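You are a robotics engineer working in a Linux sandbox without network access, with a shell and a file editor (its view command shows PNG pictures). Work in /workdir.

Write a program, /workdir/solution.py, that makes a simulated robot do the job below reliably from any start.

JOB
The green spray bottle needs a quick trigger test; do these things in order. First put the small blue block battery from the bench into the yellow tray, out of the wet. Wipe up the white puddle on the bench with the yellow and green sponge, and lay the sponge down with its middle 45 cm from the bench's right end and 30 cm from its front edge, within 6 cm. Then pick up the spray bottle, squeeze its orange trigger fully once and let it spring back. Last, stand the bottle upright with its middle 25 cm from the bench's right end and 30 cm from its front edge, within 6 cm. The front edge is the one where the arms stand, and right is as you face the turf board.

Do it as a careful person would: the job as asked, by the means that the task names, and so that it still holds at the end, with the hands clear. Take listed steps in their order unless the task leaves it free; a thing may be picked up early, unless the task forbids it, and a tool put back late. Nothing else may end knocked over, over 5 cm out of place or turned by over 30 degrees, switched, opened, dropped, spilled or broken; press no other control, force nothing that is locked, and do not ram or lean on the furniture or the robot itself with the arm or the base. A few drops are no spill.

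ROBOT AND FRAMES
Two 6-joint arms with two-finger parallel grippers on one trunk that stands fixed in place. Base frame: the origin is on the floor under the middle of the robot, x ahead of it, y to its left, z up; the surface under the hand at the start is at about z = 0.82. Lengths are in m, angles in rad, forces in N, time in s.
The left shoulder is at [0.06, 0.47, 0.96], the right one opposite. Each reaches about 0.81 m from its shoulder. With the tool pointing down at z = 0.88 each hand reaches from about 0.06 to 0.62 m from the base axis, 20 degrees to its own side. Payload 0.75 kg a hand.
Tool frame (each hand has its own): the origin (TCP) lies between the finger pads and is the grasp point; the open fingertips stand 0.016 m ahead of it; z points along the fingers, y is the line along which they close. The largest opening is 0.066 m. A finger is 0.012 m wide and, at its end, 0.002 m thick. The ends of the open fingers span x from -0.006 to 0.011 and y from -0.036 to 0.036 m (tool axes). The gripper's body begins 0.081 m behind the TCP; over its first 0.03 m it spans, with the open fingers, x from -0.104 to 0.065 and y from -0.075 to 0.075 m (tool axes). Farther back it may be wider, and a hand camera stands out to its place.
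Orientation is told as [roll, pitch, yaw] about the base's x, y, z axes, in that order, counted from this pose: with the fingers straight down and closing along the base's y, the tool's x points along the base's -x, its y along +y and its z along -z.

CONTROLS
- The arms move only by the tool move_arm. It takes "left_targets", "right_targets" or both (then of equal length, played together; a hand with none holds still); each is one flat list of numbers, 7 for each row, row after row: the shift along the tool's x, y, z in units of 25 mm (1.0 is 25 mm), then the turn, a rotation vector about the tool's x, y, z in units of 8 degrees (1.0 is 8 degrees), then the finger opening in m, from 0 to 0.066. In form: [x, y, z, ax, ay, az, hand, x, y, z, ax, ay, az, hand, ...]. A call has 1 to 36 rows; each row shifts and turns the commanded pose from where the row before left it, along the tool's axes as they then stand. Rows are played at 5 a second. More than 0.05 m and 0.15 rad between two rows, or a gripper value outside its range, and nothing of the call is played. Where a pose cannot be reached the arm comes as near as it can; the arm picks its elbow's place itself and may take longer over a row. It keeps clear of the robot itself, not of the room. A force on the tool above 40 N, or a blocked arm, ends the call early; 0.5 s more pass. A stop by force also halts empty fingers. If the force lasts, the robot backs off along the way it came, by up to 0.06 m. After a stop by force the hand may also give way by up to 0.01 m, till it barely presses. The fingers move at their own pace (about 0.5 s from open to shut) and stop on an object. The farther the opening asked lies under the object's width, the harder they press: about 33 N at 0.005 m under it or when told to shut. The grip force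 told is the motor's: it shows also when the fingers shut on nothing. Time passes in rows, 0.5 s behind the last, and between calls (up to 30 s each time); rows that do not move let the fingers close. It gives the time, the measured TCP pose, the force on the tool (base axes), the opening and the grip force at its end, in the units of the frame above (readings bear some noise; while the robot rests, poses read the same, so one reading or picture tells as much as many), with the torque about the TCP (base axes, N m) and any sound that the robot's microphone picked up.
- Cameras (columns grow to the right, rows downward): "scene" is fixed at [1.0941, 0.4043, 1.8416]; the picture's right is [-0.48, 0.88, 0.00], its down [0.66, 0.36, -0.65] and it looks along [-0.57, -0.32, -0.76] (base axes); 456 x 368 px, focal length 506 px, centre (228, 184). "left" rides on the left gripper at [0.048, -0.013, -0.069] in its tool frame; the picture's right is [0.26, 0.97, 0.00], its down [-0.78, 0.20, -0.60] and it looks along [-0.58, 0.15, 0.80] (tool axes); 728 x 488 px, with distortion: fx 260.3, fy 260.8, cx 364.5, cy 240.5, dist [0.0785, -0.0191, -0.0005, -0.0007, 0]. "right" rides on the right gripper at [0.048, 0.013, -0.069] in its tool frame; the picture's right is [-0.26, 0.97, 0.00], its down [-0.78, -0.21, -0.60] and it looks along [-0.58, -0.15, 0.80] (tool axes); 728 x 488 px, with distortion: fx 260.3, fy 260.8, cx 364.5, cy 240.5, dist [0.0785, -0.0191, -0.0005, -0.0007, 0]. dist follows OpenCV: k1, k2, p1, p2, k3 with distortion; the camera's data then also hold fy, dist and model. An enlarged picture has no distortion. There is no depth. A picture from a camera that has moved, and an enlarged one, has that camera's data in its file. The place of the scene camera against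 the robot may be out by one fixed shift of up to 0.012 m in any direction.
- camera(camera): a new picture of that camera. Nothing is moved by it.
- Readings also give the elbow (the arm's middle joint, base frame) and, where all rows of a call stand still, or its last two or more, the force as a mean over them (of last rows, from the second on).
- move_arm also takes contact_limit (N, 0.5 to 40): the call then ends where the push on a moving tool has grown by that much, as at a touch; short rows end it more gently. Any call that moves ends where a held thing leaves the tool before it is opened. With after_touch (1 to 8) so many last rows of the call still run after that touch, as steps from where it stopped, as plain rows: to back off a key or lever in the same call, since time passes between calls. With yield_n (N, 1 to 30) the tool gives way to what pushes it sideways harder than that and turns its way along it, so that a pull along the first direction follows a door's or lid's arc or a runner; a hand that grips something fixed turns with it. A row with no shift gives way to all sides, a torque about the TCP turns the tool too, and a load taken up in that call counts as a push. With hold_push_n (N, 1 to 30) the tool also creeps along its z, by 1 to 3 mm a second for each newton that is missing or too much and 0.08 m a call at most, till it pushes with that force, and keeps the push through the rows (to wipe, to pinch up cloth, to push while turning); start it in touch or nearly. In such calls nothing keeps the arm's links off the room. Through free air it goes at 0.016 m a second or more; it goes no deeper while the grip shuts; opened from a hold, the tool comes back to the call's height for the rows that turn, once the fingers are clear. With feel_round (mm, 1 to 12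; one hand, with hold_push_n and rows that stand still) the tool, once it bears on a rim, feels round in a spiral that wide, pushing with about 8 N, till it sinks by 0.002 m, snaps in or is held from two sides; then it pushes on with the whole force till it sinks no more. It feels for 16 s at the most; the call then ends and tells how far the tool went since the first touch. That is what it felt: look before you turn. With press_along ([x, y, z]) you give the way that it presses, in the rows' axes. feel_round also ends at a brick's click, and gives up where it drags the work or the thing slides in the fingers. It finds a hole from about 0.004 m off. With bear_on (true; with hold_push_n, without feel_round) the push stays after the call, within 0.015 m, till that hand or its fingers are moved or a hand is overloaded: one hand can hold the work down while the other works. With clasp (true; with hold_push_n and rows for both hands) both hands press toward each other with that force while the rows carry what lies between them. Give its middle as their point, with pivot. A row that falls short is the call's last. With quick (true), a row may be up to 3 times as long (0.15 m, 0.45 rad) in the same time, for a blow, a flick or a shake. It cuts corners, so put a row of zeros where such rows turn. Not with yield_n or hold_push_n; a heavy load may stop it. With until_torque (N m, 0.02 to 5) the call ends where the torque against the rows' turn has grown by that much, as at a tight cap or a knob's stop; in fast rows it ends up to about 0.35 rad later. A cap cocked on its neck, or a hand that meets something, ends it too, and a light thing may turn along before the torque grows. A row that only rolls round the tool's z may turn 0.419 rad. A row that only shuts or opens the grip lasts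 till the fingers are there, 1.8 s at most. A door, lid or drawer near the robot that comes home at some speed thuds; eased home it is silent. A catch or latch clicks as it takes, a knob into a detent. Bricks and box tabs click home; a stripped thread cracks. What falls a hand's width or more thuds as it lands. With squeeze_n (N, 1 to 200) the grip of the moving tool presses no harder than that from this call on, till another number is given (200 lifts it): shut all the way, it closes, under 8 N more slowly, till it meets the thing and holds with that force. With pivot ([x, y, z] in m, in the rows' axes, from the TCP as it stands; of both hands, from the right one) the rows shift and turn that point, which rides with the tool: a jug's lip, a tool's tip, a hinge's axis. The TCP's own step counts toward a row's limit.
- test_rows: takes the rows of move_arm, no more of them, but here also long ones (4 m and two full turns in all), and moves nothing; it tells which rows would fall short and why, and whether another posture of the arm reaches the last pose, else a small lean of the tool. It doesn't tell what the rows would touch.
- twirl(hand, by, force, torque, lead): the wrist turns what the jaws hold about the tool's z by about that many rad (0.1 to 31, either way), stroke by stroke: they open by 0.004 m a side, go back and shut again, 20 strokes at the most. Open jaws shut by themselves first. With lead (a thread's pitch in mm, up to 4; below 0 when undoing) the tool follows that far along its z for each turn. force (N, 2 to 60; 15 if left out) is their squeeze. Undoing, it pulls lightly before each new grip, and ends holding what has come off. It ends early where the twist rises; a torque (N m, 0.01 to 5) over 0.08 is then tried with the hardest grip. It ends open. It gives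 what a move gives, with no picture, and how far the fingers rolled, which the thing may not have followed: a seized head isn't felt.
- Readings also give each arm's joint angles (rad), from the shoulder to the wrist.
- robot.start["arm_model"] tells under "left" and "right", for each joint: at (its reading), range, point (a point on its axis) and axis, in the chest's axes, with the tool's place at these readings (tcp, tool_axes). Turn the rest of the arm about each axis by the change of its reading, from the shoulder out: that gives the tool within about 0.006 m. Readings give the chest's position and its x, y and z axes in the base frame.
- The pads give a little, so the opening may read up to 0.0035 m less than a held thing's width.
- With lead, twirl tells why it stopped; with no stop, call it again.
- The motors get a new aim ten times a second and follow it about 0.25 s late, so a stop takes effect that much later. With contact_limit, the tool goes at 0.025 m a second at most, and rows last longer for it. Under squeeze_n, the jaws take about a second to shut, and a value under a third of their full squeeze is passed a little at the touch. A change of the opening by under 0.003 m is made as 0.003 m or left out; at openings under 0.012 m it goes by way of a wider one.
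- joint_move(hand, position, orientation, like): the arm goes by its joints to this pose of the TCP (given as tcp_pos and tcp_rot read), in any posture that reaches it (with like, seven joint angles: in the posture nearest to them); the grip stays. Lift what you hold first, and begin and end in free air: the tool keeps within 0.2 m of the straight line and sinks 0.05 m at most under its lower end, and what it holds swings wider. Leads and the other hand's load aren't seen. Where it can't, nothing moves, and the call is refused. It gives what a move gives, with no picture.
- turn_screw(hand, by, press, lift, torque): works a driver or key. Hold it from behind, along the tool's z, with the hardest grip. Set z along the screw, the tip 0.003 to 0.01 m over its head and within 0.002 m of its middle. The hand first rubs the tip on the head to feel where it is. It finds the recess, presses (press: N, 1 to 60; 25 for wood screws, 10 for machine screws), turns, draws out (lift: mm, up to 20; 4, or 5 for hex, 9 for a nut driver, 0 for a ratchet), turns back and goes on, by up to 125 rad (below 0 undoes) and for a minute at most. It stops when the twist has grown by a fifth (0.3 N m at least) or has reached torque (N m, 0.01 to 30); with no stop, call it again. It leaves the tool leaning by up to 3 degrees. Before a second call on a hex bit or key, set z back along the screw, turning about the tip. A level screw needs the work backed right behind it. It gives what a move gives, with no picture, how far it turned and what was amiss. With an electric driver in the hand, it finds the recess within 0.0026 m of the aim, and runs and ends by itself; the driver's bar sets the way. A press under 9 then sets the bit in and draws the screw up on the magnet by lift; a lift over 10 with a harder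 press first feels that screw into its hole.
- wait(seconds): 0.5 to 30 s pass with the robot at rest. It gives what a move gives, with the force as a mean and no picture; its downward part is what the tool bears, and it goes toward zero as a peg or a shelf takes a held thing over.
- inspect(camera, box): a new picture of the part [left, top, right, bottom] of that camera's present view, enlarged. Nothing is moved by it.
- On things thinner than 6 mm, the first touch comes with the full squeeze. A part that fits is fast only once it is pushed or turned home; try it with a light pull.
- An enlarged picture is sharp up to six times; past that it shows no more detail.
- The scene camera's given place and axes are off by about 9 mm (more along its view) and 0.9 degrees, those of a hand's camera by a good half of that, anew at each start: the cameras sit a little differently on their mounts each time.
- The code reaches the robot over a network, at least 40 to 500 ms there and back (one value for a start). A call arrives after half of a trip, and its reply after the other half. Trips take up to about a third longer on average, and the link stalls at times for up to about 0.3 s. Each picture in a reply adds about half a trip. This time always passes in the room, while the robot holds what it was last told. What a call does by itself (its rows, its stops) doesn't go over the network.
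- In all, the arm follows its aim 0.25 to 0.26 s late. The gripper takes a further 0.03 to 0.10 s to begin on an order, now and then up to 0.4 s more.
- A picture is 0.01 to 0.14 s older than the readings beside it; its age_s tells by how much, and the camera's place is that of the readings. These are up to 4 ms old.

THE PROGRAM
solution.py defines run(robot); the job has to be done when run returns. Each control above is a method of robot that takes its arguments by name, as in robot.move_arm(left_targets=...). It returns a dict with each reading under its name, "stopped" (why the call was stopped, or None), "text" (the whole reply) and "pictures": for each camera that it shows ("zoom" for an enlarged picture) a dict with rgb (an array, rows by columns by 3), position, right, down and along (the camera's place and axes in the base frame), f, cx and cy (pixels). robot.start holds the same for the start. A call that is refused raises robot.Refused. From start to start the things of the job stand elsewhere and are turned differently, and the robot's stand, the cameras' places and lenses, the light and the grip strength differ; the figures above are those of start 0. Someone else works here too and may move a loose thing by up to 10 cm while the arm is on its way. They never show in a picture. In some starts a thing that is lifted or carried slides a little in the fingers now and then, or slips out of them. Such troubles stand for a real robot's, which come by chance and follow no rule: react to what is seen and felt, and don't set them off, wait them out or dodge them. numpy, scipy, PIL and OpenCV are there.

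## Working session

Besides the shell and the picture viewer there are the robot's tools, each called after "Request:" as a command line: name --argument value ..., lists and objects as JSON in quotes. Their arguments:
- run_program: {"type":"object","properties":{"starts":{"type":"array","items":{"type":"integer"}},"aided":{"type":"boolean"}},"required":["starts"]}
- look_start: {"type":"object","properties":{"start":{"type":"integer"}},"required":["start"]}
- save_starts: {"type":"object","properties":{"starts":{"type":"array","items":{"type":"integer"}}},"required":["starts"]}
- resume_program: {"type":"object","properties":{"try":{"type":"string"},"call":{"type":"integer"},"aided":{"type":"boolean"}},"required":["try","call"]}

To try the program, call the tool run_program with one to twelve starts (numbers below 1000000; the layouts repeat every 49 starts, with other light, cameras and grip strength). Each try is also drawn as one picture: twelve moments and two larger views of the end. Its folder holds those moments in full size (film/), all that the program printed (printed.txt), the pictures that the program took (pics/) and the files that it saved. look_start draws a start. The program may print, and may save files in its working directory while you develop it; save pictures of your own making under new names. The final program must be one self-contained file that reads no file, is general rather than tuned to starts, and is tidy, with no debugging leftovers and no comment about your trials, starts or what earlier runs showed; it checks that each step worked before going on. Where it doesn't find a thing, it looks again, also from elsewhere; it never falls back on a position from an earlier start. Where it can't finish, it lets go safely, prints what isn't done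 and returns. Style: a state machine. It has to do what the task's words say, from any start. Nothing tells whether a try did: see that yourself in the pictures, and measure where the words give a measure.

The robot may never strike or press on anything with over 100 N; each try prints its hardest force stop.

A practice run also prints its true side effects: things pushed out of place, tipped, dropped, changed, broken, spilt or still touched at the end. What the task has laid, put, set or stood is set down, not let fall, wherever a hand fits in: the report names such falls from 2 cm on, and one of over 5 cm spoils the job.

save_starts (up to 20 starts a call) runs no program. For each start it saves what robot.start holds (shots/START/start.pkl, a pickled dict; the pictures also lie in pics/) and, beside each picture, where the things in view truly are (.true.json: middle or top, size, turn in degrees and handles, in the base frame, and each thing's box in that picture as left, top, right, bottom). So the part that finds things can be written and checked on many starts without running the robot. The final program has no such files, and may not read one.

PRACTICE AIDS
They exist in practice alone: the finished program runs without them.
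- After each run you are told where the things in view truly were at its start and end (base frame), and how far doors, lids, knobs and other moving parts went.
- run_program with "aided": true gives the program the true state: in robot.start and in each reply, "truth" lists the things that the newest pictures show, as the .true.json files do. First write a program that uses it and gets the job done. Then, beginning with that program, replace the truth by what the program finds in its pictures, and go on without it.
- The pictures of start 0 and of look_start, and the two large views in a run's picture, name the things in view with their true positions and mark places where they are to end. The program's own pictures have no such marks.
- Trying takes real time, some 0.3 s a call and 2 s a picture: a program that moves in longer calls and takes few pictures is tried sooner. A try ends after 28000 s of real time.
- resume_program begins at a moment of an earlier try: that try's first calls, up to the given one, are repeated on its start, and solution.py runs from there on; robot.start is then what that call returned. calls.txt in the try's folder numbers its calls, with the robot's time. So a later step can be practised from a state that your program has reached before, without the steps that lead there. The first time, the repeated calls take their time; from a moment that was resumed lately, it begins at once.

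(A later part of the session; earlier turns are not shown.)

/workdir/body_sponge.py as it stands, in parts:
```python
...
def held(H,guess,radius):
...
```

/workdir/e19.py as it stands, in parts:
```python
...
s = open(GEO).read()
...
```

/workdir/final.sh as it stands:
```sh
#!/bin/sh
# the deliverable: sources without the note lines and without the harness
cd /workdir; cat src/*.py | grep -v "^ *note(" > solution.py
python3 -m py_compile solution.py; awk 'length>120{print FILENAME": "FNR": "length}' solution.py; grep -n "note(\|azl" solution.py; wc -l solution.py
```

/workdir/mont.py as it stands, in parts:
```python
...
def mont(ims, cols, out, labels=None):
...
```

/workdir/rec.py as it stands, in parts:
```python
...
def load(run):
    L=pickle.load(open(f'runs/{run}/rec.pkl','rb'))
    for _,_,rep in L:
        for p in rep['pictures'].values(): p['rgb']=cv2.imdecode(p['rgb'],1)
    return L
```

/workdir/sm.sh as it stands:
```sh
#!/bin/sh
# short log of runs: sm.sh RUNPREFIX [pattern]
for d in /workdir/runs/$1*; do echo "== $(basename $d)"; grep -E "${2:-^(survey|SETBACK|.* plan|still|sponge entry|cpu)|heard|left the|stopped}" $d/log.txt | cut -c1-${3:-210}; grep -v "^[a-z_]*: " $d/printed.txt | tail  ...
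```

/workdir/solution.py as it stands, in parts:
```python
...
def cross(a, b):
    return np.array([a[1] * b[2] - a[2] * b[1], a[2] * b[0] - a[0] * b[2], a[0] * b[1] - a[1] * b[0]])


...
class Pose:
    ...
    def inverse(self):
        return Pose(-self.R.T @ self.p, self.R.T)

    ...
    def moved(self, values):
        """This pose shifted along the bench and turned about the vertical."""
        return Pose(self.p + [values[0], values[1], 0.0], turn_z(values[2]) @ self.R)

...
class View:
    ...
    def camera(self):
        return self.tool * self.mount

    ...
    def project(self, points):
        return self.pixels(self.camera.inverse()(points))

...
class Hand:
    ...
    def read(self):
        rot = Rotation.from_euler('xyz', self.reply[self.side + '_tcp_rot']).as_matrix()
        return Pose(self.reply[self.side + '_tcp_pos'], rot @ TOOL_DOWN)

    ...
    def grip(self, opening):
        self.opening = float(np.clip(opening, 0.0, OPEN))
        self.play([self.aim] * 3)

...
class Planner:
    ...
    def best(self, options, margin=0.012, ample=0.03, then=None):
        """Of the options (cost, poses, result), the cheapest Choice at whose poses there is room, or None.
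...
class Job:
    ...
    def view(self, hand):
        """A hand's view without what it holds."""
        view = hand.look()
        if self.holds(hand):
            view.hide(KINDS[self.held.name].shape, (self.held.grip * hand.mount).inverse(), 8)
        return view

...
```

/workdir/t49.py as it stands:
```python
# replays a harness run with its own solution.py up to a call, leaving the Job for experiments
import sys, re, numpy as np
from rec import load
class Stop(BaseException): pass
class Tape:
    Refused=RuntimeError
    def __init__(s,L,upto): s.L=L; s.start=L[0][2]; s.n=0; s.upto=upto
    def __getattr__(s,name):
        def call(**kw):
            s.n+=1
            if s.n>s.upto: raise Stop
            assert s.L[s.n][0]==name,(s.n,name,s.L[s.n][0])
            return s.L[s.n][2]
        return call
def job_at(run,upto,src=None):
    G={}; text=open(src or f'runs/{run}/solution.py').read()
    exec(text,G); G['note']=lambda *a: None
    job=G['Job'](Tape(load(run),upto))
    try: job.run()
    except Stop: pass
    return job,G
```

```bash
cd /workdir && ./final.sh && md5sum solution.py old/solution_041.py; ./sm.sh 042 '^(tray plan|battery plan|locate tray|in hand battery|SETBACK)'; cat rec.py; sed -n 1,153p src/10_geometry.py
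```

```text
2087 solution.py
75db9e812e9609f1104b37869436357c  solution.py
75db9e812e9609f1104b37869436357c  old/solution_041.py
== 042_start236
locate tray [0.568 0.368] moved [ 0.668 -0.722] -0.183 score 12.4 err [0.1 1.5 2.2] [1.7 2.3 3.2]
battery plan left 78.6 az-90 ln40
in hand battery 0.99 [-0.1 -2.6 -1.6] [ 0.664 -0.904  0.029]
tray plan 54.7 [-0.007 -0.003  0.026] az-90 ln31
locate tray [0.568 0.368] moved [-0.346  0.064] 0.44 score 10.1 err [ 0.1  1.5 -5.1] [-0.1  3.2  3.2]
locate tray [0.566 0.367] moved [-2.  -0.8] -0.114 score 10.0 err [ 0.1  1.5 -5.1] [-0.3  3.1  3.2]
in hand battery 0.775 [-0.246  0.106  0.311] [ 0.037 -0.03   0.524]
locate tray [0.572 0.364] moved [ 5.6 -3.3] -0.442 score 11.3 err [0.1 1.5 2. ] [0.5 2.5 3.2]
== 042_start238
locate tray [0.489 0.16 ] moved [-1.4  4.2] 1.2 score 11.4 err [ 2.5 -1.1  2.8] [ 2.2 -2.6 -1.6]
battery plan left 178.0 az-114 ln45
in hand battery 0.956 [ 0.6 -1.  -2.1] [-0.197  0.788 -0.278]
tray plan 59.0 [-0.012 -0.002  0.029] az-99 ln34
locate tray [0.491 0.168] moved [1.7 8.1] 0.466 score 10.8 err [ 2.5 -1.1  5.3] [ 2.2 -3.3 -1.6]
locate tray [0.49  0.166] moved [-1.4 -1.3] 0.144 score 9.2 err [ 2.5 -1.1  5.8] [ 2.1 -2.9 -1.6]
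in hand battery 0.544 [ 0.153  0.006 -0.302] [ 0.141 -0.494  0.724]
locate tray [0.492 0.158] moved [ 2.6 -8. ] -0.817 score 11.1 err [ 2.5 -1.1  2.4] [ 2.2 -3.2 -1.6]
== 042_start244
locate tray [0.52  0.402] moved [-2.3 -1.4] -0.674 score 11.8 err [-0.   2.6  4.1] [-0.8  0.2 -2.7]
battery plan left 69.9 az-90 ln30
SETBACK pick_battery the battery is not in sight
battery plan left 80.8 az90 ln30
in hand battery 0.991 [ 0.9 -1.2 -2.2] [-0.3 -1.7  0.2]
tray plan 51.6 [0.007 0.    0.026] az-75 ln22
locate tray [0.516 0.399] moved [-3.7 -5.3] -0.505 score 8.2 err [-0.7  4.6  4.3] [-1.1  1.  -2.7]
locate tray [0.516 0.4  ] moved [0.027 0.685] -0.431 score 10.2 err [-0.7  4.6  3.2] [-0.7  0.9 -2.7]
in hand battery 0.861 [ 0.204 -0.111 -0.545] [-0.466  0.077 -0.079]
locate tray [0.523 0.404] moved [6.7 3.7] 0.421 score 11.2 err [-0.7  4.6  3.8] [-0.9  0.2 -2.7]
SETBACK pick_sponge the sponge has left the fingers
import pickle, cv2, numpy as np
def load(run):
    L=pickle.load(open(f'runs/{run}/rec.pkl','rb'))
    for _,_,rep in L:
        for p in rep['pictures'].values(): p['rgb']=cv2.imdecode(p['rgb'],1)
    return L
"""Trigger test of a spray bottle, done by two arms that find everything with their hand cameras.

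The battery goes into the tray, the puddle is wiped up and the sponge laid in its place; then one hand holds
the bottle while the other squeezes its trigger, and the bottle is stood in its place. The steps are the states
of Job. After a setback the hands are freed and the bench is looked over anew.
"""
from collections import Counter, namedtuple
from contextlib import suppress
from functools import partial
from itertools import product

import cv2
import numpy as np
from scipy.spatial import KDTree
from scipy.spatial.transform import Rotation

BENCH_Z = 0.82
UP = np.array([0.0, 0.0, 1.0])
TOOL_DOWN = np.diag([-1.0, 1.0, -1.0])
OPEN = 0.066


class Setback(Exception):
    """A step did not go as planned."""


# ---------------------------------------------------------------- geometry

def turn(vector):
    """Rotation matrix of a rotation vector."""
    return cv2.Rodrigues(np.asarray(vector, float).reshape(3, 1))[0]


def turn_z(angle):
    return turn([0.0, 0.0, angle])


def turn_vector(matrix):
    return Rotation.from_matrix(matrix).as_rotvec()


def wrap(angle, period=2 * np.pi):
    return (angle + period / 2) % period - period / 2


def cross(a, b):
    return np.array([a[1] * b[2] - a[2] * b[1], a[2] * b[0] - a[0] * b[2], a[0] * b[1] - a[1] * b[0]])


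def heading(angle):
    return np.array([np.cos(angle), np.sin(angle), 0.0])


def tool_axes(azimuth, lean):
    """Fingers down, their tips swung out toward azimuth by lean; the jaws close across."""
    return turn_z(azimuth) @ turn([0.0, -lean, 0.0]) @ TOOL_DOWN


class Pose:
    """A place p and axes R."""

    def __init__(self, p, R):
        self.p, self.R = np.array(p, float), np.array(R, float)

    @staticmethod
    def on_bench(x, y, yaw):
        return Pose([x, y, BENCH_Z], turn_z(yaw))

    def __mul__(self, other):
        return Pose(self.p + self.R @ other.p, self.R @ other.R)

    def __call__(self, points):
        return np.asarray(points) @ self.R.T + self.p

    def inverse(self):
        return Pose(-self.R.T @ self.p, self.R.T)

    def shifted(self, shift):
        return Pose(self.p + shift, self.R)

    def backed(self, distance):
        """This pose drawn back along its own z."""
        return self.shifted(-distance * self.R[:, 2])

    def raised(self, height):
        return self.shifted(height * UP)

    def above(self, distance):
        """This pose drawn back halfway between its own z and the vertical."""
        way = UP - self.R[:, 2]
        return self.shifted(distance * way / np.linalg.norm(way))

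    def moved(self, values):
        """This pose shifted along the bench and turned about the vertical."""
        return Pose(self.p + [values[0], values[1], 0.0], turn_z(values[2]) @ self.R)

    def toward(self, other, share):
        return Pose(self.p + share * (other.p - self.p),
                    self.R @ turn(share * turn_vector(self.R.T @ other.R)))

    def angle_to(self, other):
        return float(np.linalg.norm(turn_vector(self.R.T @ other.R)))

    @property
    def yaw(self):
        return float(np.arctan2(self.R[1, 0], self.R[0, 0]))

    @property
    def azimuth(self):
        """The turn about the vertical, told from where the y axis points."""
        return float(np.arctan2(-self.R[0, 1], self.R[1, 1]))


WORLD = Pose(np.zeros(3), np.eye(3))


def nudged(pose, values):
    """A pose shifted by the first three values and turned about its place by the last three."""
    return Pose(pose.p + values[:3], turn(values[3:6]) @ pose.R)


def gap(to, start):
    """The six values by which one pose has to be nudged to reach another."""
    return np.concatenate([to.p - start.p, turn_vector(to.R @ start.R.T)])


def box(x, y, z):
    return np.array([[a, b, c] for a in x for b in y for c in z], float)


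def lattice(x, y, z, step=0.02):
    """Points that fill a box."""
    return box(*(np.linspace(low, high, int(np.ceil((high - low) / step)) + 1) for low, high in (x, y, z)))


def rounded(length, width, radius, heights, steps=5):
    """Corners of a rectangle with round corners at each of the heights."""
    angles = np.linspace(0, np.pi / 2, steps)
    quarter = [(length / 2 - radius * (1 - np.cos(a)), width / 2 - radius * (1 - np.sin(a))) for a in angles]
    return np.array([[sx * x, sy * y, z] for x, y in quarter for sx in (1, -1) for sy in (1, -1) for z in heights])


def oval(length, width, heights, power=2.0, steps=20):
    angles = np.linspace(0, 2 * np.pi, steps, endpoint=False)
    c, s = np.cos(angles), np.sin(angles)
    x = length / 2 * np.sign(c) * np.abs(c) ** (2 / power)
    y = width / 2 * np.sign(s) * np.abs(s) ** (2 / power)
    return np.array([[a, b, z] for a, b in zip(x, y) for z in heights])


def slab(profile, width):
    """An (x, z) outline drawn out along y."""
    return np.array([[x, y, z] for x, z in profile for y in (-width / 2, width / 2)])
```

```bash
cd /workdir && cat src/30_vision.py
```

```text
# ---------------------------------------------------------------- pictures

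WOOD_RGB = np.array([205.0, 178.0, 140.0], np.float32)


def ramp(value, zero, one):
    return np.clip((value - zero) / (one - zero), 0.0, 1.0)


class View:
    """One picture without distortion, as maps that tell how well each pixel fits each colour."""

    def __init__(self, picture, wood=None):
        rgb = np.ascontiguousarray(picture['rgb'])
        self.height, self.width = rgb.shape[:2]
        self.focal = np.array([picture['f'], picture.get('fy', picture['f'])], float)
        self.centre = np.array([picture['cx'], picture['cy']], float) - 0.5
        self.seen = np.ones(rgb.shape[:2], np.uint8)
        if picture.get('dist') is not None:
            K = np.array([[self.focal[0], 0, self.centre[0]], [0, self.focal[1], self.centre[1]], [0, 0, 1]])
            maps = cv2.initUndistortRectifyMap(K, np.array(picture['dist'], float), None, K,
                                               (self.width, self.height), cv2.CV_32FC1)
            rgb = cv2.remap(rgb, *maps, cv2.INTER_LINEAR, borderMode=cv2.BORDER_REPLICATE)
            self.seen = cv2.remap(self.seen, *maps, cv2.INTER_NEAREST)
        axes = np.column_stack([picture['right'], picture['down'], picture['along']])
        self.tool = Pose(picture['position'], Rotation.from_matrix(axes).as_matrix())
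        self.mount = WORLD
        self.rgb = cv2.GaussianBlur(rgb.astype(np.float32), (0, 0), 0.7)
        self.wood = self._wood_colour(wood)
        self.colour = self._colour_maps()

    @property
    def camera(self):
        return self.tool * self.mount

    def _wood_colour(self, known):
        """The bench's colour in this picture, which sets the white balance."""
        colours = self.rgb[::4, ::4] + 1
        if known is None:
            pixels = np.dstack(np.meshgrid(np.arange(0, self.width, 4), np.arange(0, self.height, 4)))
            x, y = self.on_level(pixels, BENCH_Z)[..., :2].transpose(2, 0, 1)
            tint = np.log(colours / WOOD_RGB)
            like = (x > 0.3) & (x < 0.6) & (y > -0.28) & (y < 0.6) & (np.ptp(tint, axis=2) < 0.3)
        else:
            tint = np.log(colours / known)
            like = np.ptp(tint, axis=2) < 0.1
        like &= np.abs(tint[..., 1]) < 0.6
        if like.mean() < 0.02:
            return WOOD_RGB if known is None else known
        return np.median(colours[like], axis=0)

    def _colour_maps(self):
        balanced = self.rgb * (WOOD_RGB / self.wood)
        r, g, b = cv2.split(balanced + 8)
        red, blue, light = np.log(r / g), np.log(b / g), balanced.max(axis=2) / WOOD_RGB[0]
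        glare = ramp(self.rgb.min(axis=2), 235, 250)
        lit = ramp(light, 0.08, 0.16)
        warm = ramp(blue, -0.36, -0.56) * ramp(red, -0.15, 0.0) * lit
        grey = np.maximum(ramp(blue, -0.17, -0.08) * ramp(red, -0.22, -0.1), glare)
        green = ramp(red, -0.03, -0.3) * ramp(blue, -0.03, -0.15) * lit
        bluish = ramp(blue, 0.06, 0.2) * ramp(red, -0.05, -0.2) * lit
        white, dark = grey * ramp(light, 0.35, 0.6), ramp(light, 0.55, 0.25)
        printed = np.maximum(ramp(blue, -0.17, -0.06), glare)
        case = np.maximum(printed, dark * (1 - warm) * (1 - green))
        return {'green': green,
                'yellow': warm,
                'orange': warm * ramp(red + 0.1 * blue, 0.0, 0.12),
                'white': white,
                'blue': bluish,
                'case': case,
                'label': 0.6 * case + 0.4 * np.maximum(bluish, white),
                'print': printed,
                'dark': dark,
                'wood': (1 - ramp(np.abs(blue + 0.24), 0.07, 0.13)) * (1 - ramp(np.abs(red - 0.14), 0.06, 0.12))
                * ramp(light, 0.3, 0.45)}

    def pixels(self, points):
        """Where points given in the camera's frame show."""
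        return points[..., :2] / np.maximum(points[..., 2:], 0.004) * self.focal + self.centre

    def project(self, points):
        return self.pixels(self.camera.inverse()(points))

    def on_level(self, pixels, z):
        """The points at height z that show at these pixels."""
        flat = (np.asarray(pixels, float) - self.centre) / self.focal
        rays = np.concatenate([flat, np.ones_like(flat[..., :1])], axis=-1) @ self.camera.R.T
        return self.camera.p + rays * ((z - self.camera.p[2]) / np.minimum(rays[..., 2:], -0.02))

    def outlines(self, shape, relative):
        """(colour, corners, pixels) of each part's outline, the farthest part first."""
        found = []
        for colour, corners in shape:
            points = relative(corners)
            if points[:, 2].max() > 0.01:
                pixels = np.clip(self.pixels(points), -8000, 8000)
                hull = cv2.convexHull(pixels.astype(np.float32), returnPoints=False)[:, 0]
                found.append((-np.linalg.norm(points.mean(axis=0)), colour, corners[hull], pixels[hull]))
        return [part[1:] for part in sorted(found, key=lambda part: part[0])]

    def cover(self, shape, relative, grow=0):
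        """Mask of the pixels that a shape covers."""
        mask = np.zeros((self.height, self.width), np.uint8)
        for _, _, pixels in self.outlines(shape, relative):
            fill(mask, pixels, 1)
        return cv2.dilate(mask, np.ones((2 * grow + 1,) * 2, np.uint8)) if grow else mask

    def hide(self, shape, relative, grow):
        self.seen = self.seen & (1 - self.cover(shape, relative, grow))


def fill(image, pixels, value):
    cv2.fillConvexPoly(image, np.round(pixels * 8).astype(np.int32), value, shift=3)


def sample(image, pixels, nearest=False):
    grid = np.ascontiguousarray(np.atleast_3d(pixels).reshape(len(pixels), -1, 2), np.float32)
    values = cv2.remap(image, grid, None, cv2.INTER_NEAREST if nearest else cv2.INTER_LINEAR)
    return values.reshape(pixels.shape[:-1] + image.shape[2:])


def patches(mask, least):
    """The masks of the connected patches with at least so many cells, the largest first."""
    _, labels, stats, _ = cv2.connectedComponentsWithStats(mask.astype(np.uint8))
    areas = stats[1:, cv2.CC_STAT_AREA]
    return [labels == k + 1 for k in np.argsort(-areas) if areas[k] >= least]


def outline_points(view, shape, relative):
    """Points along the edges at which a shape's colour ends: (colour, points, pixels, outward normals)."""
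    parts = view.outlines(shape, relative)
    number = {colour: k + 1 for k, colour in enumerate(dict.fromkeys(colour for colour, _ in shape))}
    labels = np.zeros((view.height, view.width), np.uint8)
    for colour, _, pixels in parts:
        fill(labels, pixels, number[colour])
    for colour, corners, pixels in parts:
        sides = np.roll(pixels, -1, axis=0) - pixels
        lengths = np.linalg.norm(sides, axis=1) + 1e-9
        ends = np.cumsum(lengths)
        along = np.arange(1.0, ends[-1], max(3.0, ends[-1] / 400))
        if not len(along):
            continue
        side = np.searchsorted(ends, along)
        share = 1 - (ends[side] - along) / lengths[side]
        points = corners[side] + share[:, None] * (np.roll(corners, -1, axis=0) - corners)[side]
        normals = sides[side][:, ::-1] * [1, -1] / lengths[side, None]
        at = view.pixels(relative(points))
        keep = ((sample(labels, at - 1.5 * normals, True) == number[colour])
                & (sample(labels, at + 2.5 * normals, True) != number[colour])
                & (sample(view.seen, at + 3 * normals, True) > 0) & (sample(view.seen, at - 3 * normals, True) > 0))
        if keep.any():
            yield colour, points[keep], at[keep], normals[keep]


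def match_edges(view, shape, relative, reach):
    """Seeks each outline point's edge in the picture within reach pixels: points, normals, targets, found."""
    steps = np.arange(-reach - 3, reach + 4)
    matches = []
    for colour, points, at, normals in outline_points(view, shape, relative):
        line = at[:, None] + steps[None, :, None] * normals[:, None]
        profile, seen = sample(view.colour[colour], line), sample(view.seen, line, True)
        n = len(steps) - 6
        drop = sum(profile[:, k:k + n] - profile[:, 6 - k:6 - k + n] for k in range(3)) / 3
        drop = drop * seen[:, :n] * seen[:, 6:]
        best = np.argmax(drop * (1 - 0.3 * np.abs(steps[3:-3]) / reach), axis=1)
        rough = at + steps[3:-3][best, None] * normals
        across = sample(view.rgb, rough[:, None] + np.arange(-3, 4)[None, :, None] * normals[:, None])
        contrast = (across[:, 0] - across[:, -1])[:, None]
        falls = np.maximum(-(np.diff(across, axis=1) * contrast).sum(axis=2), 0) ** 2 + 1e-9
        offset = falls @ np.arange(-2.5, 3) / falls.sum(axis=1)
        matches.append((points, normals, rough + offset[:, None] * normals, drop[np.arange(len(best)), best] > 0.3))
    if not matches:
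        return np.zeros((0, 3)), np.zeros((0, 2)), np.zeros((0, 2)), np.zeros(0, bool)
    return tuple(np.concatenate(column) for column in zip(*matches))


def misses(view, relative, points, normals, targets):
    return ((view.pixels(relative(points)) - targets) * normals).sum(axis=1)


def improve(matches, values, spread, widths):
    """One robust least-squares step for numbers that are expected within spread of zero.

    Each match is (view, edges, which, place): place() makes the shape's pose in that camera's frame
    from the numbers with the indices in which.
    """
    all_slopes, all_misses = [], []
    for view, edges, which, place in matches:
        own = values[which]
        tried = np.array([misses(view, place(own + nudge), *edges)
                          for nudge in np.vstack([0 * own, 1e-5 * np.eye(len(own))])])
        all_slopes.append(np.zeros((tried.shape[1], len(values))))
        all_slopes[-1][:, which] = (tried[1:] - tried[0]).T / 1e-5
        all_misses.append(tried[0])
    slopes, miss = np.vstack(all_slopes), np.concatenate(all_misses)
    step = np.zeros(len(values))
    for width in widths:
        weights = 0.3 / (1 + ((miss + slopes @ step) / max(width, 1.0)) ** 2) ** 2 / max(1.0, widths[-1]) ** 2
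        normal = slopes.T @ (slopes * weights[:, None]) + np.diag(spread ** -2)
        step = -np.linalg.solve(normal, slopes.T @ (weights * miss) + values / spread ** 2)
    return values + step


Fit = namedtuple('Fit', 'values share edges')


def fit_edges(view, shape, place, spread, reaches=(20, 14, 10, 6, 4, 4)):
    """Fits the numbers of place() so that a shape's outline lies on the picture's edges.

    Gives the numbers, the share of the visible outline that then lies on edges, and those edges.
    """
    values = np.zeros(len(spread))
    for reach in reaches:
        *edges, found = match_edges(view, shape, place(values), reach)
        values = improve([(view, [column[found] for column in edges], np.arange(len(values)), place)],
                         values, np.array(spread), reach * np.array([0.6, 0.4, 0.25, 0.25]))
    *edges, found = match_edges(view, shape, place(values), 4)
    good = found & (np.abs(misses(view, place(values), *edges)) < 2.5)
    return Fit(values, float(good.sum() / max(len(good), 1)), [column[good] for column in edges])


def overlap(view, shape, relative):
    """How well the picture has a shape's colours where the shape would show, and how much of it is in view.

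    Of a shape that is very near, a sixth of the picture counts as all.
    """
    parts = view.outlines(shape, relative)
    labels = np.zeros((view.height, view.width), np.uint8)
    for k, (_, _, pixels) in enumerate(parts):
        fill(labels, pixels, k + 1)
    shown = labels * view.seen
    if shown.sum() == 0:
        return 0.0, 0.0
    area = max(np.count_nonzero(labels), max(cv2.contourArea(pixels.astype(np.float32)) for _, _, pixels in parts))
    agree = sum(view.colour[colour][shown == k + 1].sum() for k, (colour, _, _) in enumerate(parts))
    count = np.count_nonzero(shown)
    return float(agree / count), min(1.0, count / min(area, labels.size / 6))


def slide(view, shape, poses, anchor, radius):
    """Slides each pose's outline over the picture, by up to radius at the anchor point.

    Gives (score, pose, the pixel to which the anchor went) for each, the best first.
    """
    relative = view.camera.inverse()
    depth = relative(anchor)[2]
    placed = [view.outlines(shape, relative * pose) for pose in poses]
    if depth < 0.03 or not all(placed):
        return []
    middle = view.project(anchor)
    pixels = np.vstack([part[2] for parts in placed for part in parts])
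    low, high = np.maximum(pixels.min(axis=0), middle - 400), np.minimum(pixels.max(axis=0), middle + 400)
    scale = min(1.0, 80 / (high - low).max())
    margin = int(min(radius / depth, 1.0) * view.focal[0] * scale) + 1
    size = np.ceil((high - low) * scale).astype(int) + 1
    crop = np.array([[scale, 0, margin - low[0] * scale], [0, scale, margin - low[1] * scale]])
    votes = {colour: cv2.warpAffine((2 * view.colour[colour] - 1) * view.seen * (3 if colour == 'orange' else 1),
                                    crop, tuple(size + 2 * margin))
             for colour in dict(shape)}
    found = []
    for pose, parts in zip(poses, placed):
        labels = np.zeros(size[::-1], np.uint8)
        for colour, _, outline in parts:
            fill(labels, (outline - low) * scale, list(votes).index(colour) + 1)
        score = sum(cv2.matchTemplate(vote, (labels == k + 1).astype(np.float32), cv2.TM_CCORR)
                    for k, vote in enumerate(votes.values()))
        _, best, _, at = cv2.minMaxLoc(score)
        if best > 0:
            found.append((best, pose, middle + (np.array(at) - margin) / scale))
    return sorted(found, key=lambda item: -item[0])


def search_bench(view, shape, spot, radius, yaws):
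    """The two poses on the bench near a spot at which a shape best covers its colours."""
    level = BENCH_Z + 0.7 * max(corners[:, 2].max() for _, corners in shape)
    chosen = []
    for _, pose, pixel in slide(view, shape, [Pose.on_bench(spot[0], spot[1], yaw) for yaw in yaws],
                                np.array([spot[0], spot[1], level]), radius):
        if len(chosen) < 2 and all(abs(wrap(pose.yaw - other.yaw)) > 0.6 for other in chosen):
            chosen.append(Pose.on_bench(*view.on_level(pixel, level)[:2], pose.yaw))
    return chosen


# The pose of a thing on the bench in one view, and what that tells about the height and tilt of the hand.
Sighting = namedtuple('Sighting', 'view pose correction edges score')


def sight(view, name, guesses, tilt):
    """The best fit of a thing on the bench near one of the guesses, or None; tilt is the doubt in the hand's."""
    shape, best = KINDS[name].shape, None
    for pose in guesses:
        def place(values, pose=pose):
            return (nudged(view.tool, np.r_[0, 0, values[3:], 0]) * view.mount).inverse() * pose.moved(values)

        fit = fit_edges(view, shape, place, [0.02, 0.02, 0.3, 0.005, tilt, tilt])
        agree, shown = overlap(view, shape, place(fit.values))
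        score = fit.share ** 2 * agree * np.sqrt(shown * len(fit.edges[0]))
        # The bottle's white head shows no outline against the white wall.
        least = 0.4 if name == 'bottle' and agree > 0.85 else 0.55
        if (fit.share > least and agree > 0.55 and shown > 0.25 and len(fit.edges[0]) > 10
                and abs(fit.values[3]) < 0.02 and (best is None or score > best.score)):
            best = Sighting(view, pose.moved(fit.values), np.r_[0, 0, fit.values[3:], 0], fit.edges, score)
    return best


def sightings(view, name, tilt):
    """Every place in a view at which a patch of a thing's colour fits that thing, the best first."""
    kind, found = KINDS[name], []
    mask = cv2.morphologyEx((view.colour[kind.colour] > 0.5).astype(np.uint8) & view.seen, cv2.MORPH_CLOSE,
                            np.ones((5, 5), np.uint8))
    _, _, stats, middles = cv2.connectedComponentsWithStats(mask)
    for area, middle in zip(stats[1:, cv2.CC_STAT_AREA], middles[1:]):
        spot = view.on_level(middle, BENCH_Z + kind.height)
        size = np.sqrt(area) * view.camera.inverse()(spot)[2] / view.focal[0]
        if area > 12 and 0.35 < size / kind.size < 2.2 and 0.12 < spot[0] < 0.8 and -0.6 < spot[1] < 0.65:
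            guesses = search_bench(view, kind.shape, spot, 0.7 * kind.size, np.arange(0, kind.period, np.pi / 12))
            found.append(sight(view, name, guesses, tilt))
    return sorted(filter(None, found), key=lambda sighting: -sighting.score)


def strength(group):
    return sum(sighting.score for sighting in group)


def agreeing(found, period):
    """The strongest group of sightings that show a thing at one place and turn, the best first."""
    found = sorted(found, key=lambda sighting: -sighting.score)
    groups = [[lead] + [other for other in found if other.view is not lead.view
                        and np.linalg.norm(other.pose.p - lead.pose.p) < 0.06
                        and abs(wrap(other.pose.yaw - lead.pose.yaw, period)) < 0.35] for lead in found]
    return max(groups, key=strength, default=[])


def credible(found):
    """Of each thing's sightings, the group that can be believed; the bottle has one posture only."""
    groups = {name: agreeing(found[name], KINDS[name].period) for name in found}
    surplus = {name: strength(group) - KINDS[name].doubtful for name, group in groups.items()}
    unlikely = sorted(POSTURES, key=surplus.get)[:-1]
    return {name: group for name, group in groups.items() if surplus[name] > 0 and name not in unlikely}


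def adjust(views, groups, tilt):
    """Fits the errors of both hands and the poses of the things to all sightings at once.

    views holds each hand's views and groups each thing's sightings. The views are corrected;
    the result is each hand's error and each thing's pose.
    """
    spread, matches = [], []

    def unknowns(*spreads):
        spread.extend(spreads)
        return list(range(len(spread) - len(spreads), len(spread)))

    of_hand = {hand: unknowns(0.004, 0.004, 0.006, tilt, tilt, tilt) for hand in views}
    of_view = {view: of_hand[hand] + unknowns(0.002, 0.002, 0.003, 0.012, 0.012, 0.012)
               for hand in views for view in views[hand]}
    of_thing = {name: unknowns(0.05, 0.05, 0.3) for name in groups}
    for name, group in groups.items():
        lead = group[0].pose
        for view, pose, _, edges, _ in group:
            twin = lead.moved([0, 0, pose.yaw - lead.yaw - wrap(pose.yaw - lead.yaw, KINDS[name].period)])

            def place(values, view=view, twin=twin):
                return (nudged(view.tool, values[:6] + values[6:12]) * view.mount).inverse() * twin.moved(values[12:])

            matches.append((view, edges, of_view[view] + of_thing[name], place))
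    values = np.zeros(len(spread))
    for width in (40, 15, 6, 3, 2) if matches else ():
        values = improve(matches, values, np.array(spread), [width] * 2)
    for view, which in of_view.items():
        view.tool = nudged(view.tool, values[which[:6]] + values[which[6:]])
    return ({hand: values[which] for hand, which in of_hand.items()},
            {name: groups[name][0].pose.moved(values[which]) for name, which in of_thing.items()})


def fit_free(view, shape, guess, middle, radius):
    """Fits a shape in all six ways near a guess, turning it about its point middle: the pose and the edges' share."""
    anchors, fits = [guess(middle)], []
    depth = view.camera.inverse()(anchors[0])[2]
    for _, _, pixel in slide(view, shape, [guess], anchors[0], radius):
        anchors.append(view.camera(np.append((pixel - view.centre) / view.focal, 1) * depth))
    for anchor in anchors:
        def pose(values, anchor=anchor):
            return nudged(Pose(anchor, guess.R), values) * Pose(-np.array(middle), np.eye(3))

        fit = fit_edges(view, shape, lambda values: view.camera.inverse() * pose(values), [0.008] * 3 + [0.06] * 3)
        fits.append((pose(fit.values), fit.share))
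    return max(fits, key=lambda fit: fit[1])


def blue_middle(views, spot):
    """The point near a spot at which the sight lines to a blue patch cross, or None."""
    offs, eyes = [], []
    for view in views:
        near = view.cover([('blue', box(*[(-0.05, 0.05)] * 3))], view.camera.inverse() * WORLD.shifted(spot))
        blue = (view.colour['blue'] > 0.4).astype(np.uint8) & view.seen & near
        for patch in patches(cv2.dilate(blue, np.ones((15, 15), np.uint8)), 600)[:1]:
            ray = view.on_level(np.argwhere(patch).mean(axis=0)[::-1], BENCH_Z) - view.camera.p
            offs.append(np.eye(3) - np.outer(ray, ray) / (ray @ ray))
            eyes.append(offs[-1] @ view.camera.p)
    return np.linalg.solve(sum(offs), sum(eyes)) if len(offs) > 1 else None


def face_votes(view):
    """For each pixel, how well it would fit the battery's upper faces, and its sides, which mirror what is near."""
    upper = 2 * np.maximum(view.colour['blue'], 0.8 * view.colour['white']) - 1
    side = np.maximum(upper, 1.3 * view.colour['case'] - 1)
    return cv2.GaussianBlur((np.dstack([upper, side]) * view.seen[..., None]).astype(np.float32), (0, 0), 1.5)


def face_score(view, votes, middles, turns):
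    """For each pose of the battery, the votes that its visible faces cover."""
    half, total = CELL.max(axis=0), 0.0
    spread = np.array(list(product(np.linspace(-0.85, 0.85, 7), repeat=2)))
    for k in range(3):
        normals = turns[..., k] * np.sign(((view.camera.p - middles) * turns[..., k]).sum(axis=1, keepdims=True))
        centres = middles + half[k] * normals
        points = centres[:, None] + spread @ np.delete(turns * half, k, axis=2).transpose(0, 2, 1)
        upper, side = sample(votes, view.project(points)).mean(axis=1).T
        sight_line = view.camera.p - centres
        area = np.maximum((sight_line * normals).sum(axis=1), 0) / np.linalg.norm(sight_line, axis=1) ** 3
        upward = ramp(normals[:, 2], 0.3, 0.6) if k else 0.0
        total += area * 4 * np.delete(half, k).prod() * (side + upward * (upper - side))
    return total


def fit_tumbled(views, spot):
    """The pose of the battery's middle, however it lies, by a random search in close views; or None."""
    middle, random = blue_middle(views, spot), np.random.default_rng(0)
    if middle is None:
        return None
    votes = [face_votes(view) for view in views]
    middles, turns = np.tile(middle - 0.005 * UP, (30, 1)), np.tile(np.eye(3), (30, 1, 1))
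    for step in np.r_[8, np.geomspace(1, 0.06, 24)]:
        nudges = random.normal(size=(30, 60, 6)) * random.uniform(size=(30, 60, 1))
        nudges[:, 0] = 0
        middles = (middles[:, None] + 0.006 * min(step, 1) * nudges[..., :3]).reshape(-1, 3)
        turns = Rotation.from_rotvec(0.4 * step * nudges[..., 3:].reshape(-1, 3)).as_matrix() @ turns.repeat(60, axis=0)
        sunk = np.maximum(BENCH_Z - 0.004 - middles[:, 2] + np.abs(turns[:, 2]) @ CELL.max(axis=0), 0)
        scores = sum(face_score(view, vote, middles, turns) for view, vote in zip(views, votes)) - 2 * sunk
        best = scores.reshape(30, 60).argmax(axis=1) + 60 * np.arange(30)
        middles, turns, scores = middles[best], turns[best], scores[best]
    k = np.argmax(scores)
    note('tumbled', middle, middles[k], turns[k][2], scores[k])
    return Pose(middles[k], turns[k]) if scores[k] > 0.015 else None


def colour_at(views, colour, points, things):
    """How well points have a colour, as the views show that see them past the things, and how well they are seen."""
    total, weight = np.zeros(points.shape[:-1]), np.zeros(points.shape[:-1])
    for view in views:
        clear = view.seen
        for name, pose in things.items():
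            clear = clear & (1 - view.cover(KINDS[name].shape, view.camera.inverse() * pose, 5))
        local = view.camera.inverse()(points)
        pixels = np.clip(view.pixels(local), -1e4, 1e4)
        steepness = (view.camera.p[2] - points[..., 2]) / np.linalg.norm(local, axis=-1)
        sharpness = sample(clear, pixels, True) * (local[..., 2] > 0.03) * np.clip(steepness, 0, 1) ** 3
        total += sharpness * sample(view.colour[colour], pixels)
        weight += sharpness
    return total / (weight + 1e-9), weight


def level_grid(x, y, step, z=BENCH_Z):
    xs, ys = np.meshgrid(np.arange(*x, step), np.arange(*y, step), indexing='ij')
    return np.dstack([xs, ys, np.full_like(xs, z)])


def wood_begins(wood, weight, places):
    """The place along the first axis at which the bench's wood begins, or None."""
    seen = weight > 0.1
    profile = ((2 * wood - 1) * seen).sum(axis=1) / (seen.sum(axis=1) + 5)
    steps = np.correlate(profile, np.repeat([-1.0, 1.0], 8) / 16, 'valid')
    best = int(np.argmax(steps))
    return float(places[best + 7:best + 9].mean()) if steps[best] > 0.55 else None
```

```bash
cd /workdir && cat > t50.py <<'E'
# planned and actual place of the battery in the tray
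import sys, glob, pickle, os, numpy as np, cv2
from rec import load
from t49 import Tape, Stop
def capture(run):
    f=f'v/stow_{run}.pkl'
    if os.path.exists(f): return pickle.load(open(f,'rb'))
    G={}; exec(open(f'runs/{run}/solution.py').read(),G); G['note']=lambda *a: None
    L=load(run); tape=Tape(L,len(L)-1); job=G['Job'](tape); D={}
    grid=G['level_grid']((-0.08,0.08),(-0.065,0.065),0.0004,0.011)
    def rect(view,tray,z=0.011):
        g=grid.copy(); g[...,2]=z
        return G['sample'](view.rgb,view.project(tray(g))).clip(0,255).astype(np.uint8)
    B=G['Bench']; om=B.map_tray; ob=B.battery_in_tray; op=G['plan_tray']; H=G['Hand']; ot=H.touch_down
    def m(s,views): om(s,views); D['before']=rect(views[0],s.things['tray']); D['room']=s.tray_room; D['n0']=tape.n
    def p(bench,hand,grip):
        c=op(bench,hand,grip)
        if c and job.held: D['plan']=(c.result.p,c.result.R); D['grip']=(grip.p,grip.R); D['cost']=c.cost
        return c
    def t(s,pose,*a):
        n=tape.n; ot(s,pose,*a)
        if job.held and job.held.name=='battery' and s.side=='left':
            T=job.bench.things['tray'].inverse(); w=T*pose; r=T*s.pose
            D['wanted']=(w.p,w.R); D['read']=(r.p,r.R); D['grip2']=(job.held.grip.p,job.held.grip.R); D['width']=s.width; D['n1']=(n,tape.n)
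    def b(s,views):
        if 'wanted' in D:
            tray=s.things['tray']; D['after']=rect(views[0],tray)
            P=G['Pose']; bat=P(*D['wanted'])*P(*D['grip2']).inverse(); D['bat']=(bat.p,bat.R)
            guess=tray*P([*bat([0,0,.0085])[:2],0.003],G['turn_z'](bat.yaw))
            v=views[0]; best=None
            for dx in (-.006,0,.006):
              for dy in (-.006,0,.006):
                g=guess.moved([dx,dy,0])
                fit=G['fit_edges'](v,[('print',G['CELL'][1::2]+[0,0,.0085])],lambda x: v.camera.inverse()*g.moved(x),[.01,.01,.3],(10,6,4,4))
                if best is None or fit.share>best[0]: best=(fit.share,tray.inverse()*g.moved(fit.values))
            D['actual']=(best[1].p,best[1].R); D['share']=best[0]
            D['fing']=P(*D['wanted'])(G['finger_points'](D['width']+.01))
            raise Stop
        return ob(s,views)
    B.map_tray=m; B.battery_in_tray=b; G['plan_tray']=p; H.touch_down=t
    try: job.run()
    except Stop: pass
    pickle.dump(D,open(f,'wb')); return D
def px(p): return np.round((np.array(p)[...,1::-1]-[-.065,-.08])/.0004).astype(np.int32)
if __name__=='__main__':
    from mont import mont
    ims=[];Ls=[]
    for pat in sys.argv[1:]:
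      for d in sorted(glob.glob('runs/'+pat)):
        run=d.split('/')[-1]
        if not os.path.exists(d+'/rec.pkl'): continue
        D=capture(run)
        if 'actual' not in D: print(run,'-'); continue
        p,R=D['bat']; mid=p+R@[0,0,.0085]; ap,aR=D['actual']; wp,wR=D['wanted']; rp,rR=D['read']
        fw=-wR[:,0].copy(); fw[2]=0; fw/=np.linalg.norm(fw); lf=np.cross([0,0,1],fw)
        e=(ap-mid); r=rp-wp
        yaw=lambda R:np.degrees(np.arctan2(R[1,0],R[0,0]))
        print(run,f"w{1000*D['width']:.0f} cost {D['cost']:.0f} actual-plan fw {1000*e@fw:5.1f} lf {1000*e@lf:5.1f} yaw {(yaw(aR)-yaw(R)+90)%180-90:5.1f} | read-plan fw {1000*r@fw:5.1f} lf {1000*r@lf:5.1f} z {1000*r[2]:5.1f} share {D['share']:.2f} lean {np.degrees(np.arccos(-wR[2,2])):.0f} tilt {np.degrees(np.arccos(R[2,2])):.0f}")
        a,b=D['before'].copy(),D['after'].copy()
        c=np.array([[-1,-1,0],[1,-1,0],[1,1,0],[-1,1,0]])*[.0223,.013,0]+[0,0,.0085]
        for im in (a,b):
            cv2.polylines(im,[px(c@R.T+p)],True,(255,0,0),1)
            for q in D['fing']:
                if q[2]<.022: cv2.circle(im,tuple(int(x) for x in px(q)),2,(0,255,255),-1)
        cv2.polylines(a,[px(c@aR.T+ap)],True,(0,255,0),1)
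        ims+=[a,b]; Ls+=[run,'']
    mont(ims,6,'v/z.png',Ls)
E
time python3 t50.py '042_*' '040_start22*'
```

```text
042_start236 w47 cost 55 actual-plan fw   0.4 lf  -1.2 yaw  -2.1 | read-plan fw   1.6 lf  -2.1 z  -0.7 share 0.91 lean 31 tilt 10
042_start238 w50 cost 59 actual-plan fw  -4.6 lf  -2.7 yaw  -6.2 | read-plan fw   0.4 lf  -1.3 z  -2.1 share 0.94 lean 34 tilt 10
pick_battery: the battery is not in sight
pick_battery: the jaws missed the batteryTraceback (most recent call last):
  File "/workdir/t50.py", line 52, in <module>
    D=capture(run)
  File "/workdir/t50.py", line 41, in capture
    try: job.run()
         ~~~~~~~^^
  File "<string>", line 1566, in run
  File "<string>", line 1750, in survey
  File "<string>", line 1594, in park
  File "<string>", line 1586, in go
  File "<string>", line 1092, in go
  File "<string>", line 883, in move
  File "<string>", line 847, in play
  File "/workdir/t49.py", line 12, in call
    assert s.L[s.n][0]==name,(s.n,name,s.L[s.n][0])
           ^^^^^^^^^^^^^^^^^
AssertionError: (49, 'move_arm', 'camera')

real	0m17.776s
user	0m17.973s
sys	0m0.476s
```

View /workdir/v/z.png

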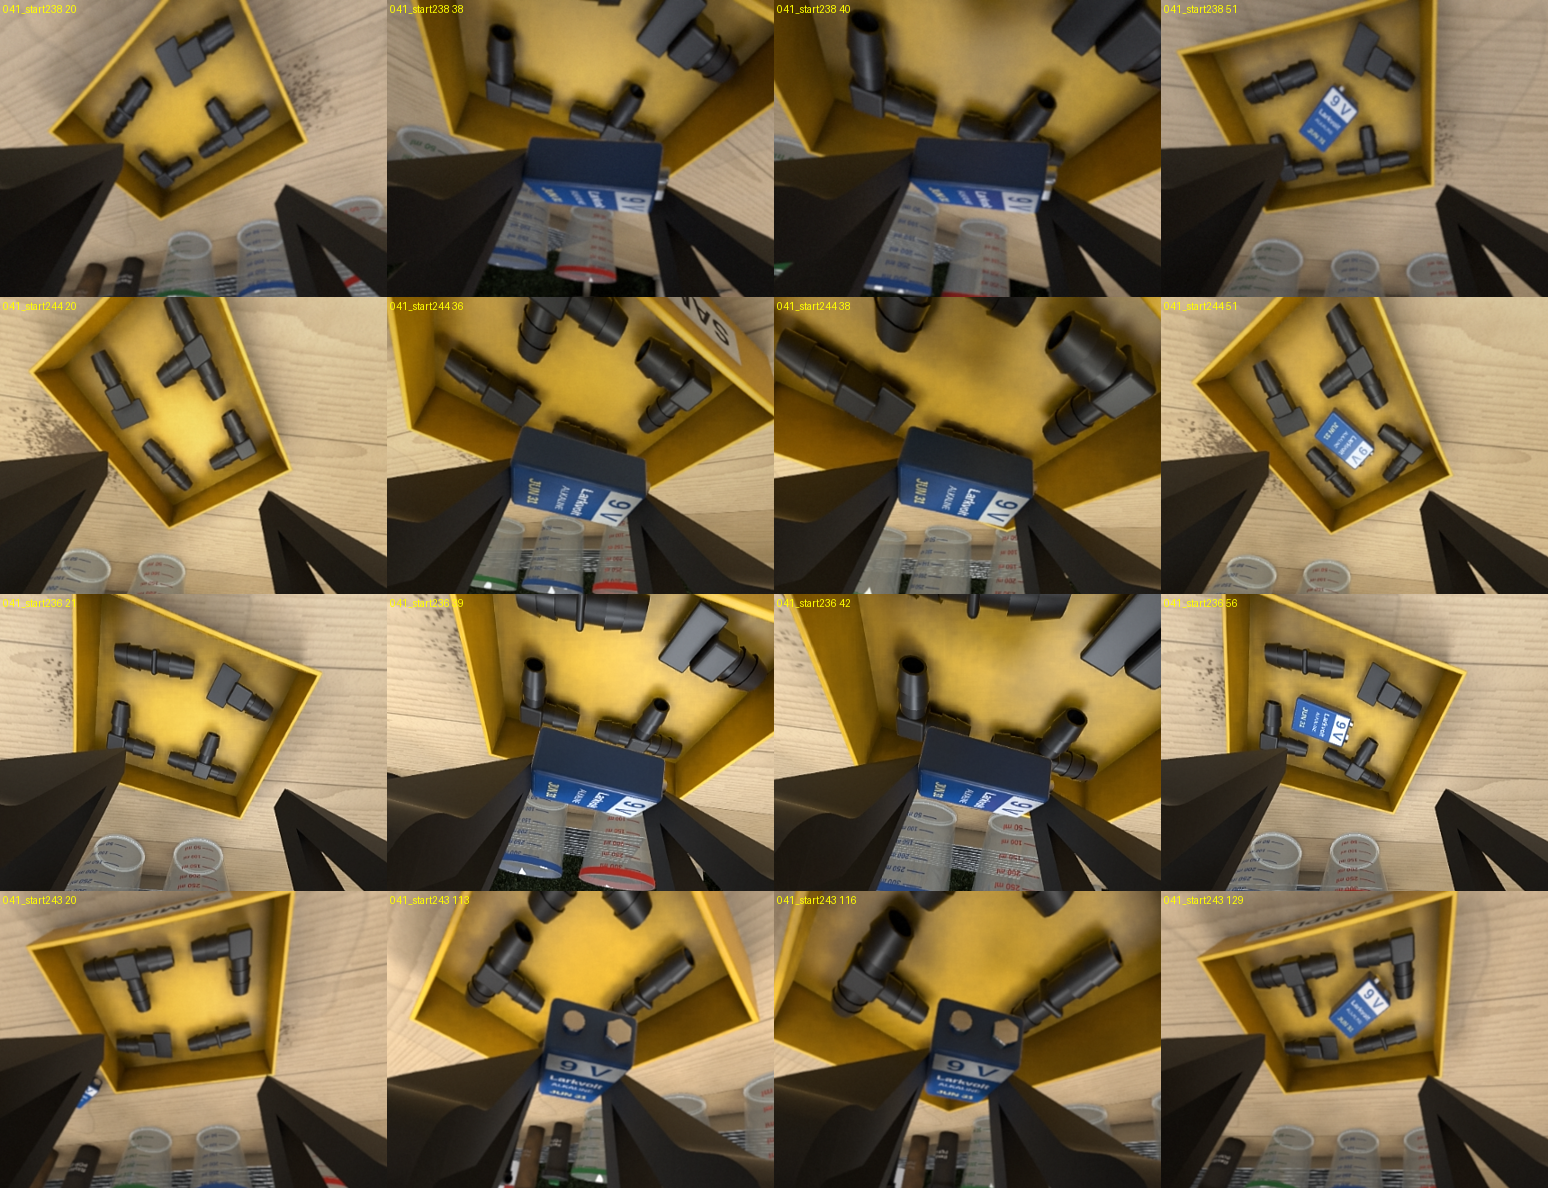

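```bash
cd /workdir && sed -i 's/    except Stop: pass/    except (Stop,AssertionError,KeyError,IndexError): pass/' t50.py && time python3 t50.py '042_*' '040_*' 2>&1 | grep -v '^[a-z_]*: '
```

```text
/workdir/t50.py:58: RuntimeWarning: invalid value encountered in arccos
  print(run,f"w{1000*D['width']:.0f} cost {D['cost']:.0f} actual-plan fw {1000*e@fw:5.1f} lf {1000*e@lf:5.1f} yaw {(yaw(aR)-yaw(R)+90)%180-90:5.1f} | read-plan fw {1000*r@fw:5.1f} lf {1000*r@lf:5.1f} z {1000*r[2]:5.1f} share {D['share']:.2f} lean {np.degrees(np.arccos(-wR[2,2])):.0f} tilt {np.degrees(np.arccos(R[2,2])):.0f}")
042_start236 w47 cost 55 actual-plan fw   0.4 lf  -1.2 yaw  -2.1 | read-plan fw   1.6 lf  -2.1 z  -0.7 share 0.91 lean 31 tilt 10
042_start238 w50 cost 59 actual-plan fw  -4.6 lf  -2.7 yaw  -6.2 | read-plan fw   0.4 lf  -1.3 z  -2.1 share 0.94 lean 34 tilt 10
042_start244 -
040_start224 w25 cost 15 actual-plan fw  -4.0 lf  -2.3 yaw   0.8 | read-plan fw   3.6 lf  -1.7 z   0.7 share 1.00 lean 35 tilt 0
040_start225 w47 cost 74 actual-plan fw  -0.2 lf  -2.5 yaw  -3.0 | read-plan fw   1.0 lf  -2.7 z  -0.7 share 0.89 lean 40 tilt 10
040_start226 w25 cost 9 actual-plan fw  -2.7 lf  -0.7 yaw   0.1 | read-plan fw   0.5 lf   2.1 z   0.5 share 0.93 lean 19 tilt nan
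040_start227 w25 cost 46 actual-plan fw   1.8 lf  -1.1 yaw   1.2 | read-plan fw   2.6 lf   1.0 z   0.2 share 0.88 lean 35 tilt 10
040_start228 w47 cost 35 actual-plan fw   1.7 lf  -1.1 yaw   1.9 | read-plan fw   2.4 lf   2.3 z   1.6 share 1.00 lean 40 tilt 0
040_start229 w25 cost 33 actual-plan fw  -5.0 lf  -3.8 yaw   0.3 | read-plan fw   1.4 lf  -1.7 z  -0.1 share 0.89 lean 34 tilt 0
040_start230 w25 cost 25 actual-plan fw   0.6 lf   1.2 yaw   0.5 | read-plan fw   1.8 lf   1.8 z  -0.7 share 0.92 lean 31 tilt 10
040_start231 w25 cost 33 actual-plan fw  -0.1 lf  -1.5 yaw  -0.5 | read-plan fw   2.1 lf  -0.6 z   0.0 share 0.91 lean 30 tilt nan
040_start232 w47 cost 52 actual-plan fw   2.4 lf   5.2 yaw  -1.1 | read-plan fw   1.5 lf   1.5 z  -2.7 share 0.96 lean 21 tilt 10
040_start233 w25 cost 8 actual-plan fw  -0.7 lf  -1.8 yaw   1.8 | read-plan fw   3.7 lf   0.3 z  -0.9 share 1.00 lean 14 tilt nan
040_start234 w25 cost 37 actual-plan fw  -1.3 lf   0.2 yaw   1.9 | read-plan fw   3.5 lf   0.4 z   0.8 share 1.00 lean 30 tilt 10
040_start235 w25 cost 52 actual-plan fw  -1.5 lf  -1.3 yaw   2.1 | read-plan fw   1.1 lf   0.4 z  -0.1 share 0.99 lean 36 tilt 10
real	1m30.777s
user	1m32.884s
sys	0m0.787s
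```

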